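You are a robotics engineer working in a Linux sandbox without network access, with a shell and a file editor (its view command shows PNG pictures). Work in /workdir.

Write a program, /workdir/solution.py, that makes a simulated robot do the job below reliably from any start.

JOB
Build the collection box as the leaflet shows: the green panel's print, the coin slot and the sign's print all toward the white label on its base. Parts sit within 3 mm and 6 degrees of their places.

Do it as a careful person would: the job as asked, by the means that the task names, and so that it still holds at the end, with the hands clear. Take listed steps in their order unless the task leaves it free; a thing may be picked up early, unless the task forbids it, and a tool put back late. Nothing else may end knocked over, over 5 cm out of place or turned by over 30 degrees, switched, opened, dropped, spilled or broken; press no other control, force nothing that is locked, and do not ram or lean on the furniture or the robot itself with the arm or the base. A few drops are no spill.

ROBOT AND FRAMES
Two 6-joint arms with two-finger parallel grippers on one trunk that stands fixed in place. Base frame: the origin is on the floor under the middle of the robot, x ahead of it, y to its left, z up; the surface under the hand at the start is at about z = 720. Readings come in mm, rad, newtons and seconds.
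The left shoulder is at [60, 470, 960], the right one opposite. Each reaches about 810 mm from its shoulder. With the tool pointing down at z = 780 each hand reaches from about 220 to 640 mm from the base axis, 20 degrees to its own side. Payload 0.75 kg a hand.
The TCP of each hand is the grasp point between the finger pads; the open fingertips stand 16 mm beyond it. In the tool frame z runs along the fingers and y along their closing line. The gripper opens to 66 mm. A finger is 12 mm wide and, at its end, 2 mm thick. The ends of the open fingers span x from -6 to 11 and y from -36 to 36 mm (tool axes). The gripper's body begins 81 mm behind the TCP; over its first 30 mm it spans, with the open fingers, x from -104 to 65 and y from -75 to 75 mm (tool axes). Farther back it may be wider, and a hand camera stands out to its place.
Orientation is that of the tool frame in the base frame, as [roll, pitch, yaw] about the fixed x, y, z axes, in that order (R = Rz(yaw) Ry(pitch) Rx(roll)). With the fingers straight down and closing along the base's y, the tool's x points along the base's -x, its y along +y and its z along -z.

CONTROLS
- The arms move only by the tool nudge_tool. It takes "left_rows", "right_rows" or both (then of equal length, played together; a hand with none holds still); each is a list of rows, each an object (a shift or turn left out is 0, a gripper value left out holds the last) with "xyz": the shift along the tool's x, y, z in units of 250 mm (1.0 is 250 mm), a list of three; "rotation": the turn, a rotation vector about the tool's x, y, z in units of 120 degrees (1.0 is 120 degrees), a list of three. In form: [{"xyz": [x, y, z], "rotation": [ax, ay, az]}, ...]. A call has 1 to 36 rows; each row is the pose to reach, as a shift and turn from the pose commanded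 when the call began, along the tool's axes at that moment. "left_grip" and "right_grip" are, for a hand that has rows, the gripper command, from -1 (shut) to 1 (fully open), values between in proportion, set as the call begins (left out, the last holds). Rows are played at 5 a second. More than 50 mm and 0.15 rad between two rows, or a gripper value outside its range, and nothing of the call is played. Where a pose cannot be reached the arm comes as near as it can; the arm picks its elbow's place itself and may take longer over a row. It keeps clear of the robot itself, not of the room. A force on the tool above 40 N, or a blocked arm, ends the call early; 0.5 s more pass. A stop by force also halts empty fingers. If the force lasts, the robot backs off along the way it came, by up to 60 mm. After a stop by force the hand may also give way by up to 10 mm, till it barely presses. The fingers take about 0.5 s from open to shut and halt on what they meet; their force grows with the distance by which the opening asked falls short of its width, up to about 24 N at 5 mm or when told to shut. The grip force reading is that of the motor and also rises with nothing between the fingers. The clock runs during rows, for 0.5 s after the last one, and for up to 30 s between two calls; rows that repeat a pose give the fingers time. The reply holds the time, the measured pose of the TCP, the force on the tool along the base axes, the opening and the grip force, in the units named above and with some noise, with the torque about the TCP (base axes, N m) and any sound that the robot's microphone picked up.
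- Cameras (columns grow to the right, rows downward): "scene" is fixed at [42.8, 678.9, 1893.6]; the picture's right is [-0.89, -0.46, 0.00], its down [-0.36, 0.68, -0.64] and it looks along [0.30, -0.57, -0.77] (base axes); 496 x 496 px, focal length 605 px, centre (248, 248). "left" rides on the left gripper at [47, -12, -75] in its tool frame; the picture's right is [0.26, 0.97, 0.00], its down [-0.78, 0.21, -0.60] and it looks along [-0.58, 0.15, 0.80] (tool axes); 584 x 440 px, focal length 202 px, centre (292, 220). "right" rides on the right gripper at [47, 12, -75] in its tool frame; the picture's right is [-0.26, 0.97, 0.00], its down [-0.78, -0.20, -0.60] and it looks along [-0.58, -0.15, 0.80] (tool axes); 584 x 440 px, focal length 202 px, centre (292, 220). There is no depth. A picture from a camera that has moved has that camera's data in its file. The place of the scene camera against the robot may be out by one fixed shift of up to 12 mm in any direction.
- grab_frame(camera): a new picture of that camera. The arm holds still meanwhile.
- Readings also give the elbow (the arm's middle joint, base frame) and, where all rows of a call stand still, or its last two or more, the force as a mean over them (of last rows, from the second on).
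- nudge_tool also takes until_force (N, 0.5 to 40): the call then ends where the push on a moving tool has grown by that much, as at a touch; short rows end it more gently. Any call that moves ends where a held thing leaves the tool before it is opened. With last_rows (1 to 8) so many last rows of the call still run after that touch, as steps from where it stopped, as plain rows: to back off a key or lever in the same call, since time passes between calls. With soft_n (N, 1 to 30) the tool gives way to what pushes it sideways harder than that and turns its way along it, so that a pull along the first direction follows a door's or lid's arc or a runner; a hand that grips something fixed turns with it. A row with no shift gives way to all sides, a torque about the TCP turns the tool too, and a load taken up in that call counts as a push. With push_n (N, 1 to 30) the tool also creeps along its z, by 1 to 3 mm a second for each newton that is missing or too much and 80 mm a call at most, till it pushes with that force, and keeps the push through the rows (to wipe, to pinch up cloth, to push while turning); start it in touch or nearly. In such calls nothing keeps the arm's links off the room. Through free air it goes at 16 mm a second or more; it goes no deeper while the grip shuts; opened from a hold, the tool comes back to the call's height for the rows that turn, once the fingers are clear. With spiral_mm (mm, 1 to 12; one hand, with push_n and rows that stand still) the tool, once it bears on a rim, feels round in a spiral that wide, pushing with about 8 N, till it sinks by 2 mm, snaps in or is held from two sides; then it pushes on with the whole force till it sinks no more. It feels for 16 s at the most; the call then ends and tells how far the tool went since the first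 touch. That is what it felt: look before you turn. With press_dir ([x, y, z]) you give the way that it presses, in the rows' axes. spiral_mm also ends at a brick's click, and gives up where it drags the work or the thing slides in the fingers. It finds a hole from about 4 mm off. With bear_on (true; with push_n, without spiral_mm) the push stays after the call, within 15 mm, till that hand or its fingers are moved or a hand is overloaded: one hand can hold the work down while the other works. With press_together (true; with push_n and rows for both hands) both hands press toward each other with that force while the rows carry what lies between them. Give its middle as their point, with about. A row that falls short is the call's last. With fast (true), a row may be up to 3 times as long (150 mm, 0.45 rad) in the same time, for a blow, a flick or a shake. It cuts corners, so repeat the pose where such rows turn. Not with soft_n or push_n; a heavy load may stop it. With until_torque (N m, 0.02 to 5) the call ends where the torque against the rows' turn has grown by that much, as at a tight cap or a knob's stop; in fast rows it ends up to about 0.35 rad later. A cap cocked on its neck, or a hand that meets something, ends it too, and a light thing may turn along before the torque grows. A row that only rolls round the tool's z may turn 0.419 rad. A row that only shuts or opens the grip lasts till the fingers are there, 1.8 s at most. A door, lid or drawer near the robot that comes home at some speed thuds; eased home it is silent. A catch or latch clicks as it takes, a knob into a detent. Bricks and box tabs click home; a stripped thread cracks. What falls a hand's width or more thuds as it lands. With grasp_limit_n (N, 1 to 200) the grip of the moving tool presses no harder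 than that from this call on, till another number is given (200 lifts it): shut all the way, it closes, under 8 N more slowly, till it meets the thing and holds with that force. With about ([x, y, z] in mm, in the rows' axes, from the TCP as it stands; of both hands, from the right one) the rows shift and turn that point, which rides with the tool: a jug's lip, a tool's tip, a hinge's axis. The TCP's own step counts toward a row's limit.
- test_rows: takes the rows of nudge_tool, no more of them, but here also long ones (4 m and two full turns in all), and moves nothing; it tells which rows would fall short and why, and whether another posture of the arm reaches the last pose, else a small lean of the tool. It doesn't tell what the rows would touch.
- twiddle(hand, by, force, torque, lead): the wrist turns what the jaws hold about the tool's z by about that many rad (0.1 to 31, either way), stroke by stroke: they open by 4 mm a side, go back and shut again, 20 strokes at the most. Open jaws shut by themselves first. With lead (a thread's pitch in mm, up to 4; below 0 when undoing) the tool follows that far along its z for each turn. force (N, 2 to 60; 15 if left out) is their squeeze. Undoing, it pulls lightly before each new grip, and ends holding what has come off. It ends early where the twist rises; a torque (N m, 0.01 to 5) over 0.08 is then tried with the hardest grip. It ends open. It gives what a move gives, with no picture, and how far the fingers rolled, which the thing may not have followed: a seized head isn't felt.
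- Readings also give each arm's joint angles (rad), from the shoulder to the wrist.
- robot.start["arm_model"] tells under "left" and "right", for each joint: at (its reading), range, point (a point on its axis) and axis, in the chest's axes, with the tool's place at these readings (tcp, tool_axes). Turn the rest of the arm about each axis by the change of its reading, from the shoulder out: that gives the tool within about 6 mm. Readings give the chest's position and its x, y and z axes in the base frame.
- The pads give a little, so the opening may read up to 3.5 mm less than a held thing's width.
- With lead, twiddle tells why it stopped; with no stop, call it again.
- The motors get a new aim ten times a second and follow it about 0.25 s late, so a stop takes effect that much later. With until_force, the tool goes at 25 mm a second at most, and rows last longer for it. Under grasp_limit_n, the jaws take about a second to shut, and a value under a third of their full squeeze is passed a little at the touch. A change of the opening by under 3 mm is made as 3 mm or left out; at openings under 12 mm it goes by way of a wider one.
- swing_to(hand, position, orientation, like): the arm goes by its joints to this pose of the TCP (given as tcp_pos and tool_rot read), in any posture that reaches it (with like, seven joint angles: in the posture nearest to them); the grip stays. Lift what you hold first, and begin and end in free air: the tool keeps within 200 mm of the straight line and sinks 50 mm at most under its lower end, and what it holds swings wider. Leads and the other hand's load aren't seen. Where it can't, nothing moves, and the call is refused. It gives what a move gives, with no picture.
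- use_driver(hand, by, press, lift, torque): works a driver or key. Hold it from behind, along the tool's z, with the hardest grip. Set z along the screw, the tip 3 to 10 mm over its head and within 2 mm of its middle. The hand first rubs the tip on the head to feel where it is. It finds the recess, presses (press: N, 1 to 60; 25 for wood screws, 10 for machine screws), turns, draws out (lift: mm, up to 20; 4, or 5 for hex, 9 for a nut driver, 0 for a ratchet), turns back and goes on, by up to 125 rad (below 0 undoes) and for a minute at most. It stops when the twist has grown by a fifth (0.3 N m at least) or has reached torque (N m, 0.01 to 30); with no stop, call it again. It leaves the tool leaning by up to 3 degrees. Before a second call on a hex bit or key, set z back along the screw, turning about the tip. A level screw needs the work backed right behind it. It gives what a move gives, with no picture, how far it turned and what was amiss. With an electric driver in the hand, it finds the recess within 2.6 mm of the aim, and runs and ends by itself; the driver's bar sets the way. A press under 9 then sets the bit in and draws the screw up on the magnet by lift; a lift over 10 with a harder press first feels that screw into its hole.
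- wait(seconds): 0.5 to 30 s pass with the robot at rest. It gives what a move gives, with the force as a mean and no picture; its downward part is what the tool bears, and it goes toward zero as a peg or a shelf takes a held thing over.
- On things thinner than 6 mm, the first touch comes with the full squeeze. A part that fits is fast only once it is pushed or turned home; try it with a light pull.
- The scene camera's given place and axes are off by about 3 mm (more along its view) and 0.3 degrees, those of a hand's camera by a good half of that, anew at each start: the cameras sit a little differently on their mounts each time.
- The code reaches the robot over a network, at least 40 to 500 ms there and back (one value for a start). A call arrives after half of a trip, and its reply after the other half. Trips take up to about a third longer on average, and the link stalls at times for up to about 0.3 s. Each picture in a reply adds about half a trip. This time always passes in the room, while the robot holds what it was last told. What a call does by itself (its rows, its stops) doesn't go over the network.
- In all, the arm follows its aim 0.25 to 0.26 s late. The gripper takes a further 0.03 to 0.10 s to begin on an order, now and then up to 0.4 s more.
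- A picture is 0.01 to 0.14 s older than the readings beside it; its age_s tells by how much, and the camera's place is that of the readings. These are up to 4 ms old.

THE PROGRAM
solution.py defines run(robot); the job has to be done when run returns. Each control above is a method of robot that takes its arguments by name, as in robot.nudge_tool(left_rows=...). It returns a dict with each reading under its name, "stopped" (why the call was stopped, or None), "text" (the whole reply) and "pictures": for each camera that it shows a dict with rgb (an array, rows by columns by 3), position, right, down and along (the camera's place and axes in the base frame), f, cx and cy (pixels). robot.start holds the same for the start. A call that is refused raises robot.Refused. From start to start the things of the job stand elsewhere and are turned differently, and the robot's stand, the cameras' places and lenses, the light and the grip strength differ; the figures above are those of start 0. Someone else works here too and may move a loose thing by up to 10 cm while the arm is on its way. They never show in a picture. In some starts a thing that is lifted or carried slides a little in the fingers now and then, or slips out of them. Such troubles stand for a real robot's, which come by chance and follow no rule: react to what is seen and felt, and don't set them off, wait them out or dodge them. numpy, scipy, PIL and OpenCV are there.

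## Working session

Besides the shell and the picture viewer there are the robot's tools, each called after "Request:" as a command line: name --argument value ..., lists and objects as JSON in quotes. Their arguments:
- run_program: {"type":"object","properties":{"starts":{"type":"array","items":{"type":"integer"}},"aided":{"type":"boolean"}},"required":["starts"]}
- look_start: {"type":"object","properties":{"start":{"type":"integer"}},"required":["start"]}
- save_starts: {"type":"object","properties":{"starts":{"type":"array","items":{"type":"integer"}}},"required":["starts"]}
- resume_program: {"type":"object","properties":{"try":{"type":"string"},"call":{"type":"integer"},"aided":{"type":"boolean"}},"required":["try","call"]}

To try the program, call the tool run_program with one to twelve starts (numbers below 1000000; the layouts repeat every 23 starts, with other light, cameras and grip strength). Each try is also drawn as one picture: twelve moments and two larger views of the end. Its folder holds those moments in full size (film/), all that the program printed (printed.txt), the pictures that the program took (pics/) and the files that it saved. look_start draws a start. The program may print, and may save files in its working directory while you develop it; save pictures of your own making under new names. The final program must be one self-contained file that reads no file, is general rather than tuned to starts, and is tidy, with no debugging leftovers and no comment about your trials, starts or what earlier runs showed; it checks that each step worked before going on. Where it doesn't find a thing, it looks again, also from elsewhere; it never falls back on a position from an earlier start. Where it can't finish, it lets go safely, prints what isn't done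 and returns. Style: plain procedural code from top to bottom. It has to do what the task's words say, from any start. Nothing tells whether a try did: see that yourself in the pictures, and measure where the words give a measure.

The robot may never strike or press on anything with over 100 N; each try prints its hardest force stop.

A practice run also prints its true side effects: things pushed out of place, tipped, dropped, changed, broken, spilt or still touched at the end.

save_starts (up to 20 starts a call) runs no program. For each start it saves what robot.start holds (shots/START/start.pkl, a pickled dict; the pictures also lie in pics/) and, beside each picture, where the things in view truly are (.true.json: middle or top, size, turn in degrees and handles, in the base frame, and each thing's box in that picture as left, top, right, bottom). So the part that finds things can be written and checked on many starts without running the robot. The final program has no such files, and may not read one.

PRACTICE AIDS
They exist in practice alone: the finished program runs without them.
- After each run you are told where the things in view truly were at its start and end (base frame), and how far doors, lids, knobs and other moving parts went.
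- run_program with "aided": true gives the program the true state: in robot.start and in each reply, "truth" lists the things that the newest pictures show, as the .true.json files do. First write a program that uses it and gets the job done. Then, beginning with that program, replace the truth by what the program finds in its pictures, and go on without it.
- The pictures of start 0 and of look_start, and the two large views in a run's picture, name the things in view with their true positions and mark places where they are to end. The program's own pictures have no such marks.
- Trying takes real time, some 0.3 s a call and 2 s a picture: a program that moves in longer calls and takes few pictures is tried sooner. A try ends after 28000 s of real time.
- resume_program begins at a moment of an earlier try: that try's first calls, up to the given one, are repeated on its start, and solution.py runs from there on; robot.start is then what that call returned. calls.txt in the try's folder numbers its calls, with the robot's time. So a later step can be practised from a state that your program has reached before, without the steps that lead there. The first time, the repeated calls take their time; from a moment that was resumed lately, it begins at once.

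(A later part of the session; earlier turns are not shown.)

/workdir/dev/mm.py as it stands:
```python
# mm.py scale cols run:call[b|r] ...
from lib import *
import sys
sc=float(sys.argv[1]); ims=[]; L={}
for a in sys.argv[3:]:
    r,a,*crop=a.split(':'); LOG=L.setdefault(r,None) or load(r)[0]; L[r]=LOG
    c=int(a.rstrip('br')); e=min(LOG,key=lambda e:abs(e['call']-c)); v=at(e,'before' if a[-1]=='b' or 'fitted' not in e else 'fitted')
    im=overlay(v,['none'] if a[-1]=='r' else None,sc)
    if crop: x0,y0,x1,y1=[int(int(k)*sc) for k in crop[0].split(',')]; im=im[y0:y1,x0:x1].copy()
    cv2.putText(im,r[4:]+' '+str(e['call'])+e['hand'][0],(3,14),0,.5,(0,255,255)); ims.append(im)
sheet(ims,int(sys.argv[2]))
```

View /workdir/dev/m.png

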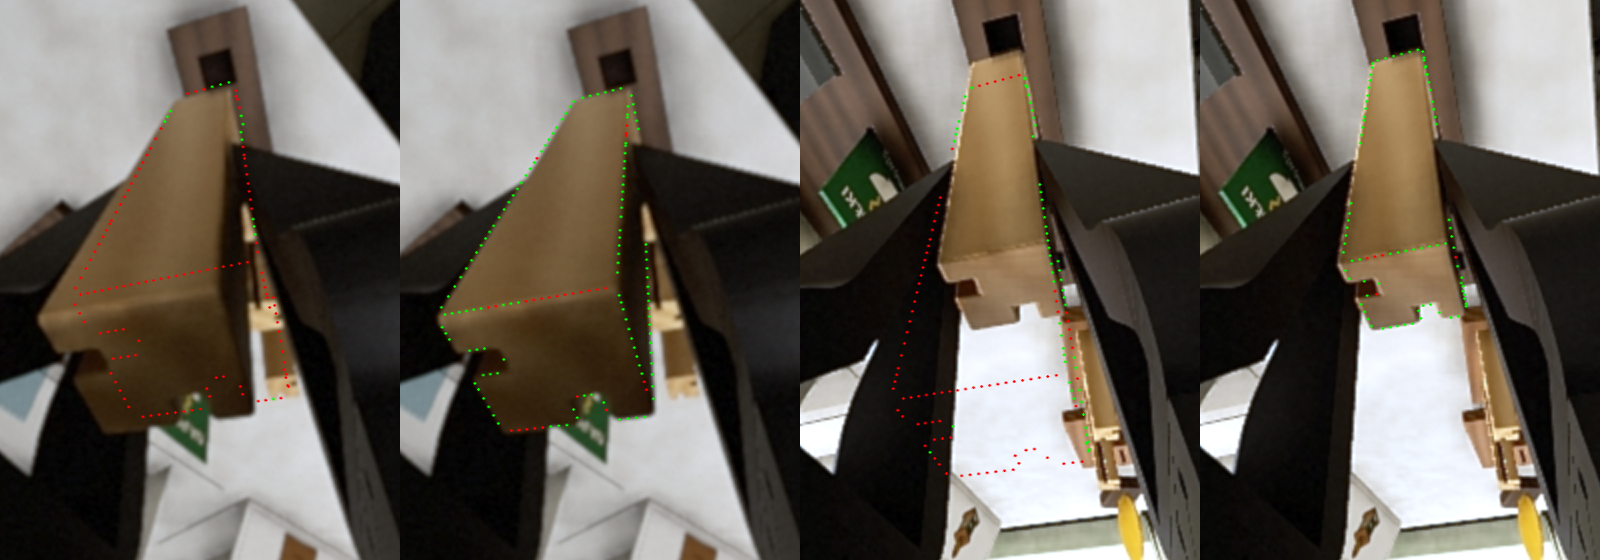

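```bash
cd /workdir && sed -n '/back panel grip/,/Traceback/p' runs/017_start104/trace.txt | cut -c1-150 | sed -n '5,60p'; cd dev; python3 mm.py 2 3 017_start104:254:130,40,450,280 017_start104:264:130,40,450,280 017_start104:267:130,40,450,280
```

```text
246   350 gap 1.90
249   355 fit r 0.92 back panel=0.92(4.3)
249   355 !slid 3/2 [ 0.56 -3.29 -0.48] [-0.12  1.73 -0.12]
249   355 in hand [ 2.98 -0.89 -4.61 -1.18 -1.65 -0.13]
250   355 fit l 0.73 base=0.73(0.2) col 0.87/0.2
253   360 fit l 0.70 base=0.70(0.5) p1=0.74(2.0) p2=0.47(0.5) p3=0.79(1.9) p4=0.43(0.6) col 0.84/0.0
253   360 fit rl 0.81 back panel=0.81(1.1) base=0.81(6.4) p1=0.79(5.8) p2=0.78(6.7) p3=0.72(6.1) p4=0.43(6.0)
253   360 fit rl 0.78 back panel=0.74(2.6) base=0.81(6.4) p1=0.79(5.8) p2=0.75(6.7) p3=0.70(6.0) p4=0.48(6.0)
258   365 fit l 0.71 base=0.73(0.2) p1=0.76(1.6) p2=0.48(0.1) p3=0.77(1.5) p4=0.35(0.8) col 0.83/0.0
258   365 fit rl 0.82 back panel=0.80(0.2) base=0.82(0.9) p1=0.83(1.1) p2=0.81(1.2) p3=0.77(0.8) p4=0.39(0.8)
258   365 fit rl 0.82 back panel=0.78(0.6) base=0.83(0.5) p1=0.85(0.6) p2=0.78(1.0) p3=0.76(0.2) p4=0.43(0.8)
261   370 hover [ 1. -1.] A[2.6 1.5 3.4] B[ 2.1  0.9 12.3] turn[6.1 6.  0.1] base[367.3 -47.6 -94.6]
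264   374 fit l 0.67 base=0.72(0.2) p1=0.76(0.9) p2=0.45(0.2) p3=0.54(1.1) p4=0.50(0.9) col 0.63/0.0
264   374 !unseen 1.90
267   378 fit l 0.67 base=0.72(0.4) p1=0.76(0.8) p2=0.48(0.3) p3=0.49(1.4) p4=0.48(0.3) col 0.62/0.0
267   378 !unseen 1.90
269   380 fit l 0.72 base=0.72(0.2) col 0.83/0.0
272   382 fit l 0.74 base=0.76(0.4) p1=0.74(2.0) p2=0.52(0.3) p3=0.79(2.1) p4=0.45(1.0) col 0.84/0.0
272   382 fit rl 0.81 back panel=0.77(0.3) base=0.82(1.7) p1=0.82(1.8) p2=0.78(1.6) p3=0.79(1.7) p4=0.45(1.4)
272   382 fit rl 0.82 back panel=0.79(0.3) base=0.82(1.5) p1=0.82(1.4) p2=0.78(1.5) p3=0.79(1.4) p4=0.45(1.2)
277   387 fit l 0.71 base=0.70(0.2) p1=0.76(1.3) p2=0.48(0.1) p3=0.81(1.2) p4=0.43(0.6) col 0.84/0.0
277   387 fit rl 0.83 back panel=0.80(0.2) base=0.81(1.7) p1=0.87(1.9) p2=0.80(1.7) p3=0.78(1.7) p4=0.45(2.0)
277   387 fit rl 0.82 back panel=0.79(1.6) base=0.80(1.5) p1=0.87(1.4) p2=0.80(1.6) p3=0.71(1.2) p4=0.45(2.0)
281   393 hover [ 1. -1.] A[3.9 2.  3.3] B[ 3.4  1.5 12.4] turn[ 6.3  6.2 -0. ] base[367.6 -48.  -94.6]
284   397 fit l 0.71 base=0.70(0.6) p1=0.76(1.7) p2=0.51(0.3) p3=0.71(2.6) p4=0.44(1.7) col 0.83/0.0
284   397 fit rl 0.79 back panel=0.79(0.4) base=0.74(1.4) p1=0.82(1.6) p2=0.80(1.2) p3=0.57(1.5) p4=0.44(1.2)
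284   397 fit rl 0.80 back panel=0.80(0.6) base=0.74(1.3) p1=0.84(1.6) p2=0.80(1.2) p3=0.58(1.5) p4=0.44(1.2)
284   397    stroke (0.5, (0, -1), -5, 1) A[ 0.5 -0.8 -6.3] B[ 0.1 -1.5  2.3] turn[5.6 5.8 0.1] base[367.1 -48.1 -94.9]
287   403 fit l 0.70 base=0.68(0.1) p1=0.79(0.6) p2=0.47(0.2) p3=0.73(1.7) p4=0.50(1.0) col 0.83/0.0
287   403 fit rl 0.80 back panel=0.76(0.6) base=0.77(0.9) p1=0.84(1.1) p2=0.80(0.7) p3=0.69(1.3) p4=0.50(1.2)
287   403 fit rl 0.76 back panel=0.76(1.6) base=0.74(0.9) p1=0.64(0.8) p2=0.81(1.0) p3=0.64(0.8) p4=0.50(0.9)
287   403    stroke (0.5, (-1, -1), -11, 0.5) A[ 1.8 -1.9 -7. ] B[ 1.6 -2.2 -1.2] turn[1.9 3.9 0.1] base[367.1 -48.4 -95. ]
290   412 fit l 0.74 base=0.74(0.9) p1=0.76(1.9) p2=0.53(0.8) p3=0.77(1.4) p4=0.50(1.4) col 0.84/0.0
290   412 fit rl 0.81 back panel=0.76(0.6) base=0.80(1.2) p1=0.82(1.5) p2=0.82(1.6) p3=0.71(0.9) p4=0.50(0.8)
290   412 fit rl 0.81 back panel=0.76(0.9) base=0.80(1.2) p1=0.84(1.5) p2=0.82(1.5) p3=0.71(0.9) p4=0.55(0.8)
290   412    stroke (0.5, (-1, -1), -11, 0.5) A[ 1.6 -1.5 -7.4] B[ 1.4 -1.8 -1.5] turn[3.3 4.  0.1] base[367.8 -48.8 -94.9]
293   416 fit l 0.71 base=0.71(0.3) col 0.84/0.0
296   418 fit l 0.70 base=0.73(0.5) p1=0.71(2.0) p2=0.47(0.4) p3=0.77(1.9) p4=0.39(0.8) col 0.84/0.0
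296   418 fit rl 0.79 back panel=0.73(0.8) base=0.81(1.8) p1=0.79(1.6) p2=0.77(1.9) p3=0.78(1.4) p4=0.45(1.6)
296   418 fit rl 0.79 back panel=0.72(1.0) base=0.80(1.8) p1=0.80(1.6) p2=0.77(1.9) p3=0.78(1.5) p4=0.45(1.6)
300   422 fit l 0.70 base=0.72(0.2) p1=0.74(1.6) p2=0.51(0.2) p3=0.77(1.5) p4=0.24(0.1) col 0.84/0.0
Traceback (most recent call last):
```

View /workdir/dev/m.png

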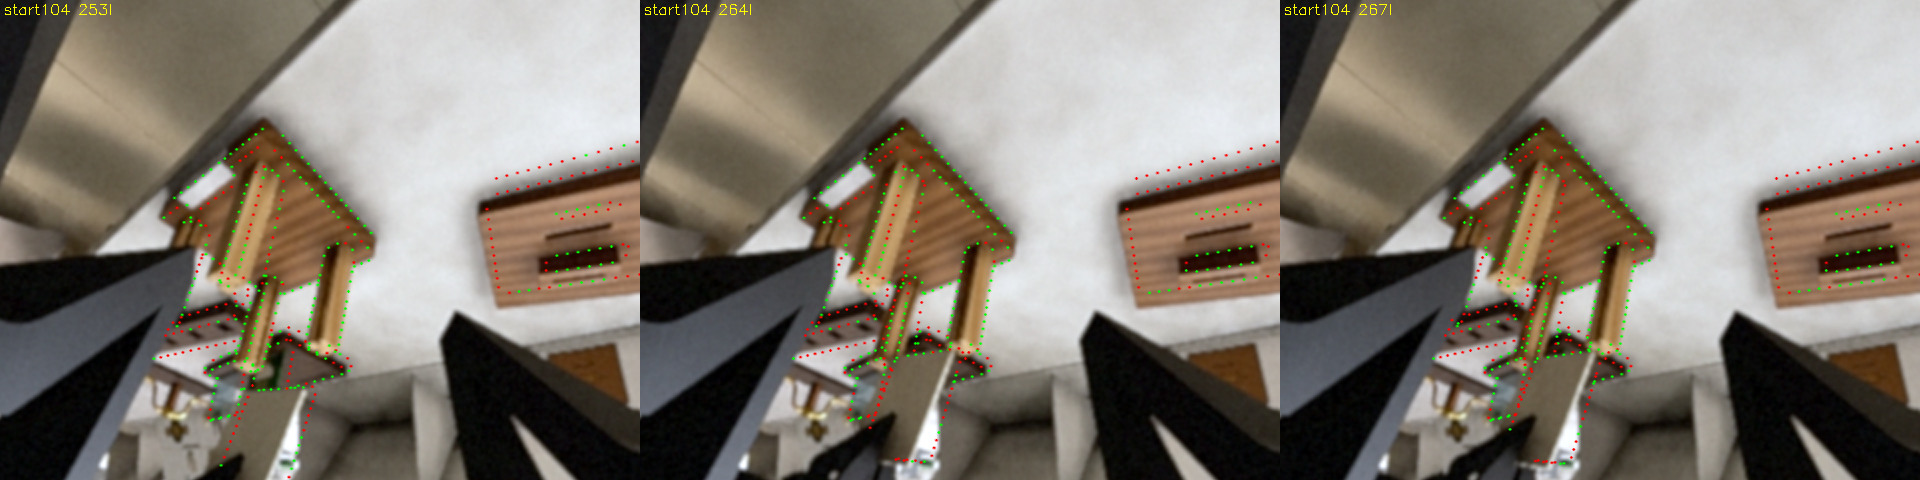

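```bash
cd /workdir && wc -l src/*.py && cat src/a_core.py
```

```text
  346 src/a_core.py
  245 src/b_vision.py
  102 src/c_motion.py
  495 src/d_job.py
 1188 total
"""Builds the collection box: four posts, four panels, the lid and the sign on the base.

The hand cameras find each part by its colours and then fit its edges.  One Kalman filter
holds the poses of the parts together with the errors of the arms and the camera mounts.
Every part goes in corner first: it is set down tilted, slid against the sides of its seat,
stood upright and pressed home.  Lengths are in mm, and turns of frames in degrees.
"""
import cv2
import numpy as np
from scipy.spatial import ConvexHull, cKDTree

TABLE = 720.0
DEG = np.pi / 180
HANDS = ("left", "right")
JOINTS = [0, 1, 3, 4, 5, 6]                      # the joints that move, of the seven that are read
PLAY = np.array([4, 11, 7, 2, 2.5, 4.5]) / 1000  # rad by which friction lets each joint trail its aim
GIVE = np.array([7, 5, 5.4, 15, 12, 45]) / 1e6   # rad by which each joint gives way per N mm
SAG = 4.2e-5                                     # rad that a joint sinks per mm of lever arm
DOWN = np.diag([-1.0, 1, -1, 1])                 # the tool with its fingers straight down
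PINCH = np.array([3.5, 0, 16])                   # where the fingertips meet, in the tool frame

POSTS = ["post 1", "post 2", "post 3", "post 4"]
PANELS = ["back panel", "first pane", "second pane", "front panel"]
NODES = [*HANDS, "left camera", "right camera", "base", "post block", "panel block", "sign block",
         *POSTS, *PANELS, "lid", "sign"]

world = {}    # all that is known during a run; see begin()


# ---------------------------------------------------------------- frames

def frame(shift=(0, 0, 0), turn=(0, 0, 0)):
    """The 4x4 pose of a shift and a rotation vector."""
    pose = np.eye(4)
    pose[:3, :3] = cv2.Rodrigues(np.array(turn, float) * DEG)[0]
    pose[:3, 3] = shift
    return pose


def level(x, y, z, yaw=0):
    return frame((x, y, z), (0, 0, yaw))


def inv(pose):
    return np.linalg.inv(pose)


def apply(pose, points):
    return np.asarray(points, float) @ pose[:3, :3].T + pose[:3, 3]


def turn_of(pose):
    return cv2.Rodrigues(pose[:3, :3].copy())[0].ravel() / DEG


def yaw_of(pose):
    return np.arctan2(pose[1, 0], pose[0, 0]) / DEG


def tilt_of(pose):
    return np.arccos(np.clip(pose[2, 2], -1, 1)) / DEG


def skew(v):
    return np.array([[0, -v[2], v[1]], [v[2], 0, -v[0]], [-v[1], v[0], 0]])


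def norm(v):
    return np.linalg.norm(v, axis=-1)


def between(a, b, share):
    """The pose at a share of the straight way from a to b."""
    step = inv(a) @ b
    return a @ frame(step[:3, 3] * share, turn_of(step) * share)


def raised(pose, height):
    return frame((0, 0, height)) @ pose


# ---------------------------------------------------------------- shapes
# A part's frame lies in the middle of its underside; its front faces its own -y.

def ring(outline, z, trim=1.0):
    """The edges of a level outline, a little short of its corners."""
    a = np.c_[outline, np.full(len(outline), z)]
    b = np.roll(a, -1, axis=0)
    step = (b - a) / norm(b - a)[:, None] * trim
    return list(np.stack([a + step, b - step], axis=1))


def oblong(half_x, half_y, x=0, y=0):
    return np.array([(-1, -1), (1, -1), (1, 1), (-1, 1)]) * (half_x, half_y) + (x, y)


def uprights(corners, z0, z1):
    return [[(x, y, z0 + 1), (x, y, z1 - 1)] for x, y in corners]


def box_edges(outline, z0, z1, trim=1.0):
    return ring(outline, z0, trim) + ring(outline, z1, trim) + uprights(outline, z0, z1)


def solid(points, grow=-0.15):
    """The planes that bound the hull of the points."""
    return np.unique(ConvexHull(points).equations.round(5), axis=0) - (0, 0, 0, grow)


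def block(outline, z0, z1, grow=-0.15):
    return solid([(x, y, z) for x, y in outline for z in (z0, z1)], grow)


def spots(xs, ys, z):
    return np.array([(x, y, z) for x in xs for y in ys], float)


def fringe(half_x, half_y, z):
    return np.vstack([spots(np.linspace(-half_x, half_x, 7), (-half_y, half_y), z),
                      spots((-half_x, half_x), np.linspace(-half_y, half_y, 7)[1:-1], z)])


def make_shapes():
    """For each kind of thing: its sharp edges, the solids that block the view, and its colours."""
    sockets = oblong(48, 48)
    sides = np.vstack([spots((-20, 0, 20), (66,), 24), spots((-66, 66), (-20, 0, 20), 24)])
    base = dict(
        edges=ring(oblong(72, 72), 24, 7)[1:] + [[(x, -72, 24), (2 * x, -72, 24)] for x in (-32.5, 32.5)]
        + ring(oblong(72, 72), 4, 7) + ring(oblong(30, 6.3, 0, -66.3), 24.5, 2)[1:]
        + [edge for x, y in sockets for edge in ring(oblong(10.35, 10.35, x, y), 24, 1.5)],
        solids=[block(oblong(72, 72), 4, 24)],
        colours=[("wood", np.vstack([sides, spots((-25, 0, 25), (-45, 0, 45), 24), spots((-66, 66), (-66, 66), 24)])),
                 ("table", spots((-20, -10, 0, 10, 20), (-66,), 24)), ("table", fringe(84, 84, 16)),
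                 ("hole", np.c_[sockets, np.full(4, 24)])])
    lid = dict(
        edges=ring(oblong(68, 68), 16.5, 7) + ring(oblong(68, 68), 0, 7)
        + ring(oblong(27.9, 10.9, 0, 3.8), 37, 2) + ring(oblong(18.7, 2.7, 0, 3.8), 37, 0.7)
        + ring(oblong(22.6, 3.5, 0, -29.6), 16.5, 1.5),
        solids=[block(oblong(68, 68), 0, 16.5), block(oblong(27.9, 10.9, 0, 3.8), 16.5, 37)],
        colours=[("wood", fringe(60, 60, 16)), ("wood", spots((-48, 48), (-48, 48), 16)), ("table", fringe(80, 80, 10)),
                 ("hole", spots((-16, -8, 0, 8, 16), (-29.6,), 16)), ("hole", spots((-12, -6, 0, 6, 12), (3.8,), 37))])
    grooved = np.array([(-10, -10), (10, -10), (10, -4.5), (5, -4.5), (5, -0.5), (10, -0.5), (10, 10),
                        (-0.5, 10), (-0.5, 5), (-4.5, 5), (-4.5, 10), (-10, 10)])
    post = dict(
        edges=ring(grooved, 116, 0.9) + ring(oblong(10, 10), 0) + uprights(grooved[[0, 1, 2, 5, 6, 7, 10, 11]], 0, 116),
        solids=[block(oblong(10, 10), 0, 116)], colours=[("post", spots((-3, 3), (-3, 3), 116))])
    panel = dict(edges=box_edges(oblong(42.5, 1.5), 0, 98), solids=[block(oblong(42.5, 1.5), 0, 98)], colours=[])
    green = [("green", spots((-37, -33, 33, 37), (0,), 50)), ("green", spots((-36, -12, 12, 36), (0,), 90))]
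    angle = np.linspace(-2.65, 2.65, 25)
    egg = np.c_[40.5 * np.sin(angle) * (1 - 0.14 * np.cos(angle)), 58 + 44 * np.cos(angle)]
    faces = [np.insert(egg, 1, y, axis=1) for y in (-2, 2)]
    sign = dict(
        edges=[edge for face in faces for edge in np.stack([face[:-1], face[1:]], axis=1)] + box_edges(oblong(18, 2), 0, 13)[:4]
        + uprights(oblong(18, 2), 0, 13),
        solids=[solid(np.vstack(faces)), block(oblong(18, 2), 0, 16)],
        colours=[("yellow", spots((-32, -24, 24, 32), (0,), 60))])
    post_block = dict(
        edges=box_edges(oblong(120, 25), 0, 26), solids=[block(oblong(120, 25), 0, 26)],
        colours=[("dark", spots(np.linspace(-112, 112, 9), (-17, 17), 26)), ("table", fringe(134, 39, 16))])
    panel_block = dict(
        edges=box_edges(oblong(120, 65), 0, 20), solids=[block(oblong(120, 65), 0, 20)],
        colours=[("dark", np.vstack([fringe(112, 57, 20), spots((0,), (-30, 0, 30), 20)])), ("table", fringe(134, 79, 12))])
    sign_block = dict(
        edges=box_edges(oblong(40, 25), 0, 18), solids=[block(oblong(40, 25), 0, 18)],
        colours=[("dark", spots((-33, -11, 11, 33), (-17, 17), 18)), ("table", fringe(52, 37, 12))])
    shapes = {"base": base, "lid": lid, "sign": sign, "post block": post_block, "panel block": panel_block,
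              "sign block": sign_block, **dict.fromkeys(POSTS, post), **dict.fromkeys(PANELS, panel),
              "front panel": dict(panel, colours=green)}
    return {name: dict(shape, edges=np.array(shape["edges"], float)) for name, shape in shapes.items()}


def make_finger():
    """The solids of the finger on the tool's +y side, from its inner face, with a margin."""
    wedge = [(8, 0, 16), (8, 2.4, 16), (-1.2, 0, 16), (-1.2, 2.4, 16),
             (17.7, 20.9, -30), (17.7, 4.5, -30), (-24, 6, -48), (-24, 28, -48)]
    barrel = [(11 + 13.5 * np.cos(a), y, -48.5 + 13.5 * np.sin(a)) for a in np.arange(-60, 91, 30) * DEG for y in (7.5, 29.5)]
    return [solid(wedge, 1.8), solid(barrel, 1.8), block(oblong(21, 10.5, -3, 18), -81, -48, 1.8)]


SHAPES = make_shapes()
FINGER = make_finger()
GRIPPER = block(oblong(89, 79, -20), -200, -72)    # the body above the fingers, with a margin

# Where each part stands in its holder, and how loosely.
STOCK = {name: ("post block", level(x, 0, 6), [0.4, 0.4, 0.2, 0.4, 0.4, 0.7]) for name, x in zip(POSTS, (-90, -30, 30, 90))}
STOCK.update({name: ("panel block", level(x, y, 6), [0.6, 0.6, 0.2, 2.2, 0.1, 0.4])
              for name, (x, y) in zip(PANELS, [(-62, 44), (62, -44), (62, 44), (-62, -44)])})
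NOWHERE = level(0, 0, -9999)    # the pose of a thing that has not been found
STOCK["sign"] = ("sign block", level(0, 0, 5), [0.6, 0.6, 0.2, 4, 0.3, 0.7])


# ---------------------------------------------------------------- the arms

def forward(hand, joints):
    """The tool's pose at these joint angles, and the twist of each joint."""
    model = world["model"][hand]
    pose, twists = world["chest"], []
    for angle, j in zip(joints, JOINTS):
        axis, point = np.array(model["axis"][j]) / norm(model["axis"][j]), np.array(model["point"][j])
        direction = pose[:3, :3] @ axis
        twists.append(np.r_[skew(apply(pose, point)) @ direction, direction])
        step = frame(turn=axis * (angle - model["at"][j]) / DEG)
        step[:3, 3] = point - step[:3, :3] @ point
        pose = pose @ step
    return pose @ world["tool"][hand], np.array(twists).T


def tool_rates(pose, twists):
    """How the TCP shifts and the tool turns with each joint."""
    return np.vstack([twists[:3] - skew(pose[:3, 3]) @ twists[3:], twists[3:]])


def solve(hand, pose, joints=None):
    """The joint angles for a tool pose, next to the given ones, and by how many mm they miss it."""
    fresh = joints is None
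    if fresh:
        x, y = pose[:2, 3] - 200 * pose[:2, 2] - apply(world["chest"], world["model"][hand]["point"][0])[:2]
        joints = np.array([np.arctan2(y, x), 0.4, 1.3, 0, 1.3, 0])
        joints[5] = turn_of(inv(forward(hand, joints)[0]) @ pose)[2] * DEG
    scale = np.array([1, 1, 1, 200, 200, 200])
    for _ in range(30):
        now, twists = forward(hand, joints)
        error = np.r_[pose[:3, 3] - now[:3, 3], turn_of(pose @ inv(now)) * DEG] * scale
        if norm(error) < 0.02:
            break
        rates = tool_rates(now, twists) * scale[:, None]
        step = np.linalg.solve(rates.T @ rates + 4 * np.eye(6), rates.T @ error)
        if joints[2] <= 0.3 and step[2] < 0:    # at full stretch
            rates[:, 2] = 0
            step = np.linalg.solve(rates.T @ rates + 4 * np.eye(6), rates.T @ error)
        joints = joints + step / max(1, abs(step).max() / 0.4)
        joints[2] = max(joints[2], 0.3)
    if fresh:
        joints[5] = (joints[5] + np.pi) % (2 * np.pi) - np.pi
    return joints, norm(error)


def room(hand, pose):
    """How far, in rad, the arm stays from its limits, full stretch and a straight wrist at this pose."""
    joints, miss = solve(hand, pose)
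    low, high = np.array(world["model"][hand]["range"])[JOINTS].T
    return min((joints - low).min(), (high - joints).min(), joints[2] - 0.35, joints[4] - 0.3) - miss / 50


def read_joints(hand):
    return np.array(world["reply"][hand + "_joint angles"])[JOINTS]


def gap(hand):
    return world["reply"][hand + "_finger_gap"]


def hand_solids(pose, opening):
    """The poses and solids of the two fingers and, last, of the gripper's body."""
    fingers = [(pose @ np.diag([1, side, 1, 1]) @ frame((0, opening / 2, 0)), FINGER) for side in (-1, 1)]
    return fingers + [(pose, [GRIPPER])]


# ---------------------------------------------------------------- the filter
# Every node has six unknown errors.  An arm's are the offsets of its joint readings;
# those of a camera or a thing are a small shift and turn against the node that carries it.

def slot(name):
    return slice(6 * NODES.index(name), 6 * NODES.index(name) + 6)


def where(name):
    if name in HANDS:
        return forward(name, read_joints(name) + world["offset"][name])[0]
    if name is None:
        return np.eye(4)
    return where(world["parent"][name]) @ world["pose"][name]


def twists_of(name):
    """How the node moves with each of the filter's errors."""
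    twists = np.zeros((6, 6 * len(NODES)))
    while name is not None and name not in HANDS:
        pose = where(name)
        axes = pose[:3, :3]
        twists[:, slot(name)] = np.block([[axes, skew(pose[:3, 3]) @ axes * DEG], [0 * axes, axes * DEG]])
        name = world["parent"][name]
    if name is not None:
        twists[:, slot(name)] = forward(name, read_joints(name) + world["offset"][name])[1] * DEG
    return twists


def loosen(name, spread, about=np.eye(4)):
    """Adds doubt about a node: shifts and turns along and about the axes of a frame in it."""
    axes = about[:3, :3]
    root = np.block([[axes, skew(about[:3, 3]) @ axes * DEG], [0 * axes, axes]]) * spread
    world["cov"][slot(name), slot(name)] += root @ root.T


def assume(name, parent, pose, spread):
    """Starts a node afresh, at a pose against its parent."""
    world["parent"][name], world["pose"][name] = parent, pose
    world["cov"][slot(name)] = 0
    world["cov"][:, slot(name)] = 0
    loosen(name, spread)


def hand_over(name, parent, spread):
    """From now on the thing rides with another node."""
    assume(name, parent, inv(where(parent)) @ where(name), spread)


def correct(errors):
    for hand in HANDS:
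        world["offset"][hand] = world["offset"][hand] + errors[slot(hand)] * DEG
    for name, pose in world["pose"].items():
        world["pose"][name] = pose @ frame(*errors[slot(name)].reshape(2, 3))


def remember():
    return {key: world[key].copy() for key in ("offset", "pose", "parent", "cov")}


def restore(memory):
    world.update({key: value.copy() for key, value in memory.items()})


def camera_pose(picture):
    pose = frame(picture["position"])
    pose[:3, :3] = np.array([picture["right"], picture["down"], picture["along"]]).T
    return frame(pose[:3, 3], turn_of(pose))


def begin(robot):
    start = robot.start
    chest = frame(start["chest position"])
    chest[:3, :3] = np.array(start["chest axes"]).T
    world.clear()
    world.update(robot=robot, reply=start, model=start["arm_model"], chest=chest, tool={}, white={},
                 aim={}, goal={}, drift={}, offset={}, pose={}, parent={}, cov=np.zeros((6 * len(NODES),) * 2))
    for hand in HANDS:
        tool = frame(start["arm_model"][hand]["tcp"])
        tool[:3, :3] = np.array(start["arm_model"][hand]["tool_axes"]).T
        world["tool"][hand] = frame(tool[:3, 3], turn_of(tool))
        world["offset"][hand], world["drift"][hand] = np.zeros(6), np.zeros(6)
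        take_up_aim(hand)
        loosen(hand, [1, 1.2, 1.5, 2, 2.5, 2.5])
        mount = inv(where(hand)) @ camera_pose(start["pictures"][hand])
        assume(hand + " camera", hand, mount, [1.3, 1.3, 1.3, 0.25, 0.25, 0.25])
    for name in SHAPES:
        assume(name, *STOCK.get(name, (None, NOWHERE, np.zeros(6))))
```

```bash
cd /workdir && cat src/b_vision.py
```

```text
# ---------------------------------------------------------------- seeing

# Colours against the table's: brightness, warmth and greenness, as logarithms.
COLOURS = {"table": ((-0.1, 0, 0), (0.3, 0.12, 0.08)),
           "wood": ((-0.8, 0.9, 0.03), (0.35, 0.25, 0.1)),
           "post": ((-0.35, 0.65, 0.08), (0.3, 0.22, 0.1)),
           "dark": ((-1.45, 0.55, 0), (0.4, 0.3, 0.1)),
           "hole": ((-2.8, 0.9, 0), (0.65, 0.9, 0.5)),
           "green": ((-2.0, -0.1, 0.95), (0.5, 0.4, 0.25)),
           "yellow": ((-1.1, 1.9, 0.6), (0.4, 0.5, 0.25))}


def snap(hand):
    picture = world["robot"].grab_frame(camera=hand)["pictures"][hand]
    view = dict(hand=hand, camera=hand + " camera", f=picture["f"], centre=np.array([picture["cx"], picture["cy"]]) - 0.5,
                image=cv2.GaussianBlur(picture["rgb"].astype(np.float32), (0, 0), 0.6))
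    if hand not in world["white"]:
        points = spots(range(280, 640, 10), range(-500, 450, 10), TABLE)
        colours = pixels_at(view, project(view, points[in_view(view, points, [])]))
        colours = colours[colours.sum(1) > np.percentile(colours.sum(1), 50)]
        world["white"][hand] = np.median(colours, axis=0)
    view["image"] *= 200 / world["white"][hand]
    return view


def project(view, points):
    local = apply(inv(where(view["camera"])), points)
    return local[..., :2] / np.maximum(local[..., 2:], 1e-3) * view["f"] + view["centre"]


def pixels_at(view, pixels):
    grid = pixels.reshape(len(pixels), -1, 2).astype(np.float32)
    colours = cv2.remap(view["image"], grid[..., 0], grid[..., 1], cv2.INTER_CUBIC, borderMode=cv2.BORDER_REPLICATE)
    return colours.reshape(*pixels.shape[:-1], 3)


def likeness(colours, kind):
    """From 0 to 1, how much the colours look like this material."""
    red, green, blue = np.moveaxis(np.log((np.maximum(colours, 0) + 6) / 206), -1, 0)
    tone = np.stack([(red + green + blue) / 3, red - blue, green - (red + blue) / 2], axis=-1)
    return 1 / (1 + (norm((tone - COLOURS[kind][0]) / COLOURS[kind][1]) / 2) ** 6)


def depth_to(eye, points, pose, solids):
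    """At what share of the way to each point the line of sight first meets one of the solids."""
    back = inv(pose)
    origin, depth = apply(back, eye), np.full(len(points), np.inf)
    rays = apply(back, points) - origin
    for planes in solids:
        rates = rays @ planes[:, :3].T + 1e-9
        meets = -(planes[:, :3] @ origin + planes[:, 3]) / rates
        enter, leave = np.where(rates < 0, meets, 0).max(1), np.where(rates > 0, meets, np.inf).min(1)
        depth = np.where(enter < leave, np.minimum(depth, enter), depth)
    return depth


def in_view(view, points, things, slack=0):
    """Which points lie in the picture, and at most slack mm behind a gripper or one of the things."""
    camera, pixels = where(view["camera"]), project(view, points)
    seen = ((pixels > 4) & (pixels < 2 * view["centre"] - 4)).all(1) & (apply(inv(camera), points)[:, 2] > 20)
    screens = [(where(name), SHAPES[name]["solids"]) for name in things]
    for hand in HANDS:
        screens += hand_solids(where(hand), gap(hand))[:2 if hand == view["hand"] else 3]
    for pose, solids in screens:
        seen[seen] = depth_to(camera[:3, 3], points[seen], pose, solids) > 1 - slack / norm(points[seen] - camera[:3, 3])
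    return seen


def known_things():
    return [name for name in SHAPES if where(name)[2, 3] > 0]


def riders(name):
    return [other for other in SHAPES if world["parent"][other] == name]


def colour_spots(name):
    """Where which colour shows, on the thing and on the parts that stand in it."""
    return SHAPES[name]["colours"] + [(kind, apply(world["pose"][part], points))
                                      for part in riders(name) for kind, points in SHAPES[part]["colours"]]


def pixel_rates(view, name, points, directions):
    """How far each point of a thing moves in the picture, along its direction, with each error."""
    camera = where(view["camera"])
    local = apply(inv(camera), points)
    slope = np.c_[directions, -(directions * local[:, :2]).sum(1) / local[:, 2]] * view["f"] / local[:, 2:]
    slope = slope @ camera[:3, :3].T
    return np.c_[slope, np.cross(points, slope)] @ (twists_of(name) - twists_of(view["camera"]))


def edge_samples(view, name):
    """Points along the thing's visible edges: pixels, normals, rates, and the number on the same edge."""
    camera, pose = where(view["camera"]), where(name)
    edges = apply(pose, SHAPES[name]["edges"])
    counts = np.ceil(norm(edges[:, 1] - edges[:, 0]) * view["f"] / norm(edges.mean(1) - camera[:3, 3]) / 2).astype(int)
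    index = np.repeat(np.arange(len(edges)), counts)
    along = (edges[:, 1] - edges[:, 0])[index]
    points = edges[index, 0] + along * np.concatenate([(np.arange(n) + 0.5) / n for n in counts])[:, None]
    pixels = project(view, points)
    tangents = project(view, points + along / counts[index, None]) - pixels
    stride = np.ceil(3.5 / (norm(tangents) + 1e-6)).astype(int)
    keep = in_view(view, points, known_things()) & (np.arange(len(index)) % stride == 0) & (norm(tangents) > 0.3)
    index, points, pixels, tangents = index[keep], points[keep], pixels[keep], tangents[keep]
    normals = tangents[:, ::-1] * (-1, 1) / norm(tangents)[:, None]
    # Of edges that run too close together to be told apart, only those on the outline are used.
    sight = [apply(camera, np.c_[(pixels + side * normals - view["centre"]) / view["f"], np.ones(len(pixels))]) for side in (-0.4, 0.4)]
    inner = np.isfinite([depth_to(camera[:3, 3], ends, pose, SHAPES[name]["solids"]) for ends in sight]).all(0)
    a, b = cKDTree(pixels).query_pairs(4, output_type="ndarray").T
    close = (index[a] != index[b]) & (abs((normals[a] * normals[b]).sum(1)) > 0.95)
    close &= abs(((pixels[a] - pixels[b]) * normals[a]).sum(1)) < 2.5
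    keep = ~(inner & np.isin(np.arange(len(index)), np.r_[a[close], b[close]]))
    index, points, pixels, normals = index[keep], points[keep], pixels[keep], normals[keep]
    return pixels, normals, pixel_rates(view, name, points, normals), np.bincount(index, minlength=1)[index]


def edge_peaks(view, pixels, normals, reach):
    """The places and strengths (0 to 1) of the clearest changes of colour along each normal."""
    steps = np.arange(-reach - 1.5, reach + 1.6, 0.5)
    line = pixels[:, None] + steps[:, None] * normals[:, None]
    profile = np.mean([pixels_at(view, line + k * normals[:, None, ::-1] * (-1, 1)) for k in (-1.5, 0, 1.5)], axis=0)
    change = norm(profile[:, 4:] - profile[:, :-4]) * np.sqrt(150 / (profile[:, 2:-2].mean(2).clip(0) + 30))
    before, here, after = change[:, :-2], change[:, 1:-1], change[:, 2:]
    places = steps[3:-3] + 0.25 * (before - after) / np.minimum(before - 2 * here + after, -1e-6)
    strengths = np.where((here >= before) & (here > after), here ** 1.5 / (here ** 1.5 + 25 ** 1.5), 0)
    best = np.argsort(-strengths, axis=1)[:, :3 + reach // 4]
    return np.take_along_axis(places, best, 1), np.take_along_axis(strengths, best, 1)


def align(rates, places, strengths, weights, starts, widths):
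    """From each start, draws the model's edges onto the peaks; gives the best end and its matches."""
    size = rates.shape[1]
    for width in widths:
        fits = strengths * np.exp(-0.5 * np.square((places - (starts @ rates.T)[..., None]) / width))
        match, target = fits.max(2), places[np.arange(len(places)), fits.argmax(2)]
        pull = (match * weights / max(1, width / 1.5) ** 2)[..., None] * rates
        information = rates.T @ pull + np.eye(size)
        scores = 0.5 * match.sum(1) - 0.5 * np.square(starts).sum(1)
        starts = np.linalg.solve(information, (target[:, None] @ pull).transpose(0, 2, 1))[..., 0]
    best = scores.argmax()
    return starts[best], information[best], match[best]


def fit(views, names):
    """Updates the filter from the edges of these things; gives the share of each one's edges that matched."""
    values, vectors = np.linalg.eigh(world["cov"])
    root = vectors[:, values > 1e-9] * np.sqrt(values[values > 1e-9])
    state, chance = np.zeros(root.shape[1]), np.random.default_rng(0)
    for limit, tries in ((36, 48), (8, 24), (3, 1)):
        samples = [edge_samples(view, name) + (view, name) for view in views for name in names]
        samples = [sample for sample in samples if len(sample[0])]
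        if sum(len(sample[0]) for sample in samples) < 10:
            return dict.fromkeys([*names, "all"], 0.0)
        rates, counts = (np.concatenate([sample[k] for sample in samples]) for k in (2, 3))
        rates = rates @ root
        sizes, modes = np.linalg.svd(rates, full_matrices=False)[1:]
        modes = modes[sizes > 0.05]
        reach = int(np.clip(3 * np.percentile(norm(rates), 90) + 2, 3, limit))
        places, strengths = map(np.concatenate, zip(*[edge_peaks(sample[4], *sample[:2], reach) for sample in samples]))
        rates, now = rates @ modes.T, modes @ state
        scatter = chance.normal(size=(tries, len(now))) * np.linspace(0, 1.3, tries)[:, None]
        scatter *= np.minimum(1, reach / 2 / (abs(scatter @ rates.T).max(1, keepdims=True) + 1e-6))
        widths = np.r_[np.geomspace(max(1, reach / 5), 0.8, 8), 0.8, 0.8]
        found, information, match = align(rates, places + (rates @ now)[:, None], strengths,
                                          1 / (0.15 + 0.05 * counts), now + scatter, widths)
        correct(root @ (modes.T @ found - state))
        state = modes.T @ found
    root = root @ modes.T
    world["cov"] = world["cov"] - root @ (np.eye(len(found)) - np.linalg.inv(information)) @ root.T
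    owners = np.concatenate([[sample[5]] * len(sample[0]) for sample in samples])
    parts = {"all": match > 0.25, **{name: match[owners == name] > 0.25 for name in names}}
    return {name: part.sum() / (len(part) + 5) for name, part in parts.items()}


def search(view, name, middle, reach):
    """The level poses near a place at which the thing's colours suit the picture best, best first."""
    cell, margin = 4, 40
    size = int(2 * reach / cell)
    axis = (np.arange(size + 2 * margin) - size / 2 - margin) * cell
    groups = []
    for kind, points in colour_spots(name):
        plane = spots(middle[0] + axis, middle[1] + axis, TABLE + points[0, 2])
        suits = likeness(pixels_at(view, project(view, plane).reshape(len(axis), -1, 2)), kind)
        suits[~in_view(view, plane, []).reshape(suits.shape)] = 0.2
        groups.append((cv2.blur(suits, (2, 2)).astype(np.float32), points))
    yaws = np.arange(-180, 180, 4)
    scores = np.zeros((len(yaws), size, size), np.float32)
    for score, yaw in zip(scores, yaws):
        for suits, points in groups:
            cells = np.round(apply(level(0, 0, 0, yaw), points)[:, :2] / cell + 0.5).astype(int) + margin
            score += np.log(0.1 + sum(suits[i:i + size, j:j + size] for i, j in cells) / len(cells)) / len(groups)
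    poses = []
    for _ in range(8):
        k, i, j = np.unravel_index(scores.argmax(), scores.shape)
        poses.append((np.exp(scores[k, i, j]), level(middle[0] + axis[i + margin], middle[1] + axis[j + margin], TABLE, yaws[k])))
        scores[np.arange(k - 6, k + 7) % len(yaws), max(0, i - 6):i + 7, max(0, j - 6):j + 7] = -9
    return poses


def place_seen(view, name, pose):
    """Starts a thing afresh on the table, known only by where it shows in the picture."""
    assume(name, None, pose, [60, 60, 0.2, 0.05, 0.05, 3])
    rates = pixel_rates(view, name, apply(pose, [(0, 0, 20)] * 2), np.eye(2))
    gain = world["cov"] @ rates.T
    world["cov"] = world["cov"] - gain @ np.linalg.solve(rates @ gain + 16 * np.eye(2), gain.T)


def agreement(view, name):
    """How well the thing's colours show where it is thought to be, and how much of it is in view."""
    shares, cover = [], 1.0
    for kind, points in colour_spots(name):
        points = apply(where(name), points)
        cover = min(cover, in_view(view, points, []).mean())
        seen = in_view(view, points, known_things(), 6)
        if seen.sum() > 1:
            shares.append(0.05 + 0.95 * likeness(pixels_at(view, project(view, points[seen])), kind).mean())
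    return np.prod(shares) ** (1 / len(shares)) if shares else 0.0, cover


def detect(view, name, middle, reach):
    """Tries the likeliest poses of a thing in the picture, and keeps the best if it is good."""
    memory, tried = remember(), []
    for suits, pose in search(view, name, middle, reach):
        place_seen(view, name, pose)
        shares = fit([view], [name, *riders(name)])
        colours, cover = agreement(view, name)
        tried.append((colours * shares[name] * min(1, 0.4 + cover), cover, remember()))
        restore(memory)
    quality, cover, state = max(tried, key=lambda entry: entry[0])
    if quality > 0.58 and cover > 0.45:
        restore(state)
        return True
    return False


def confirm(view, name, *others):
    """Fits a thing where it is thought to be; undoes that if the picture does not bear it out."""
    memory = remember()
    share = fit([view], [name, *others])["all"]
    if share > 0.8 or share > 0.6 and agreement(view, name)[0] > 0.65:
        return True
    restore(memory)
    return False
```

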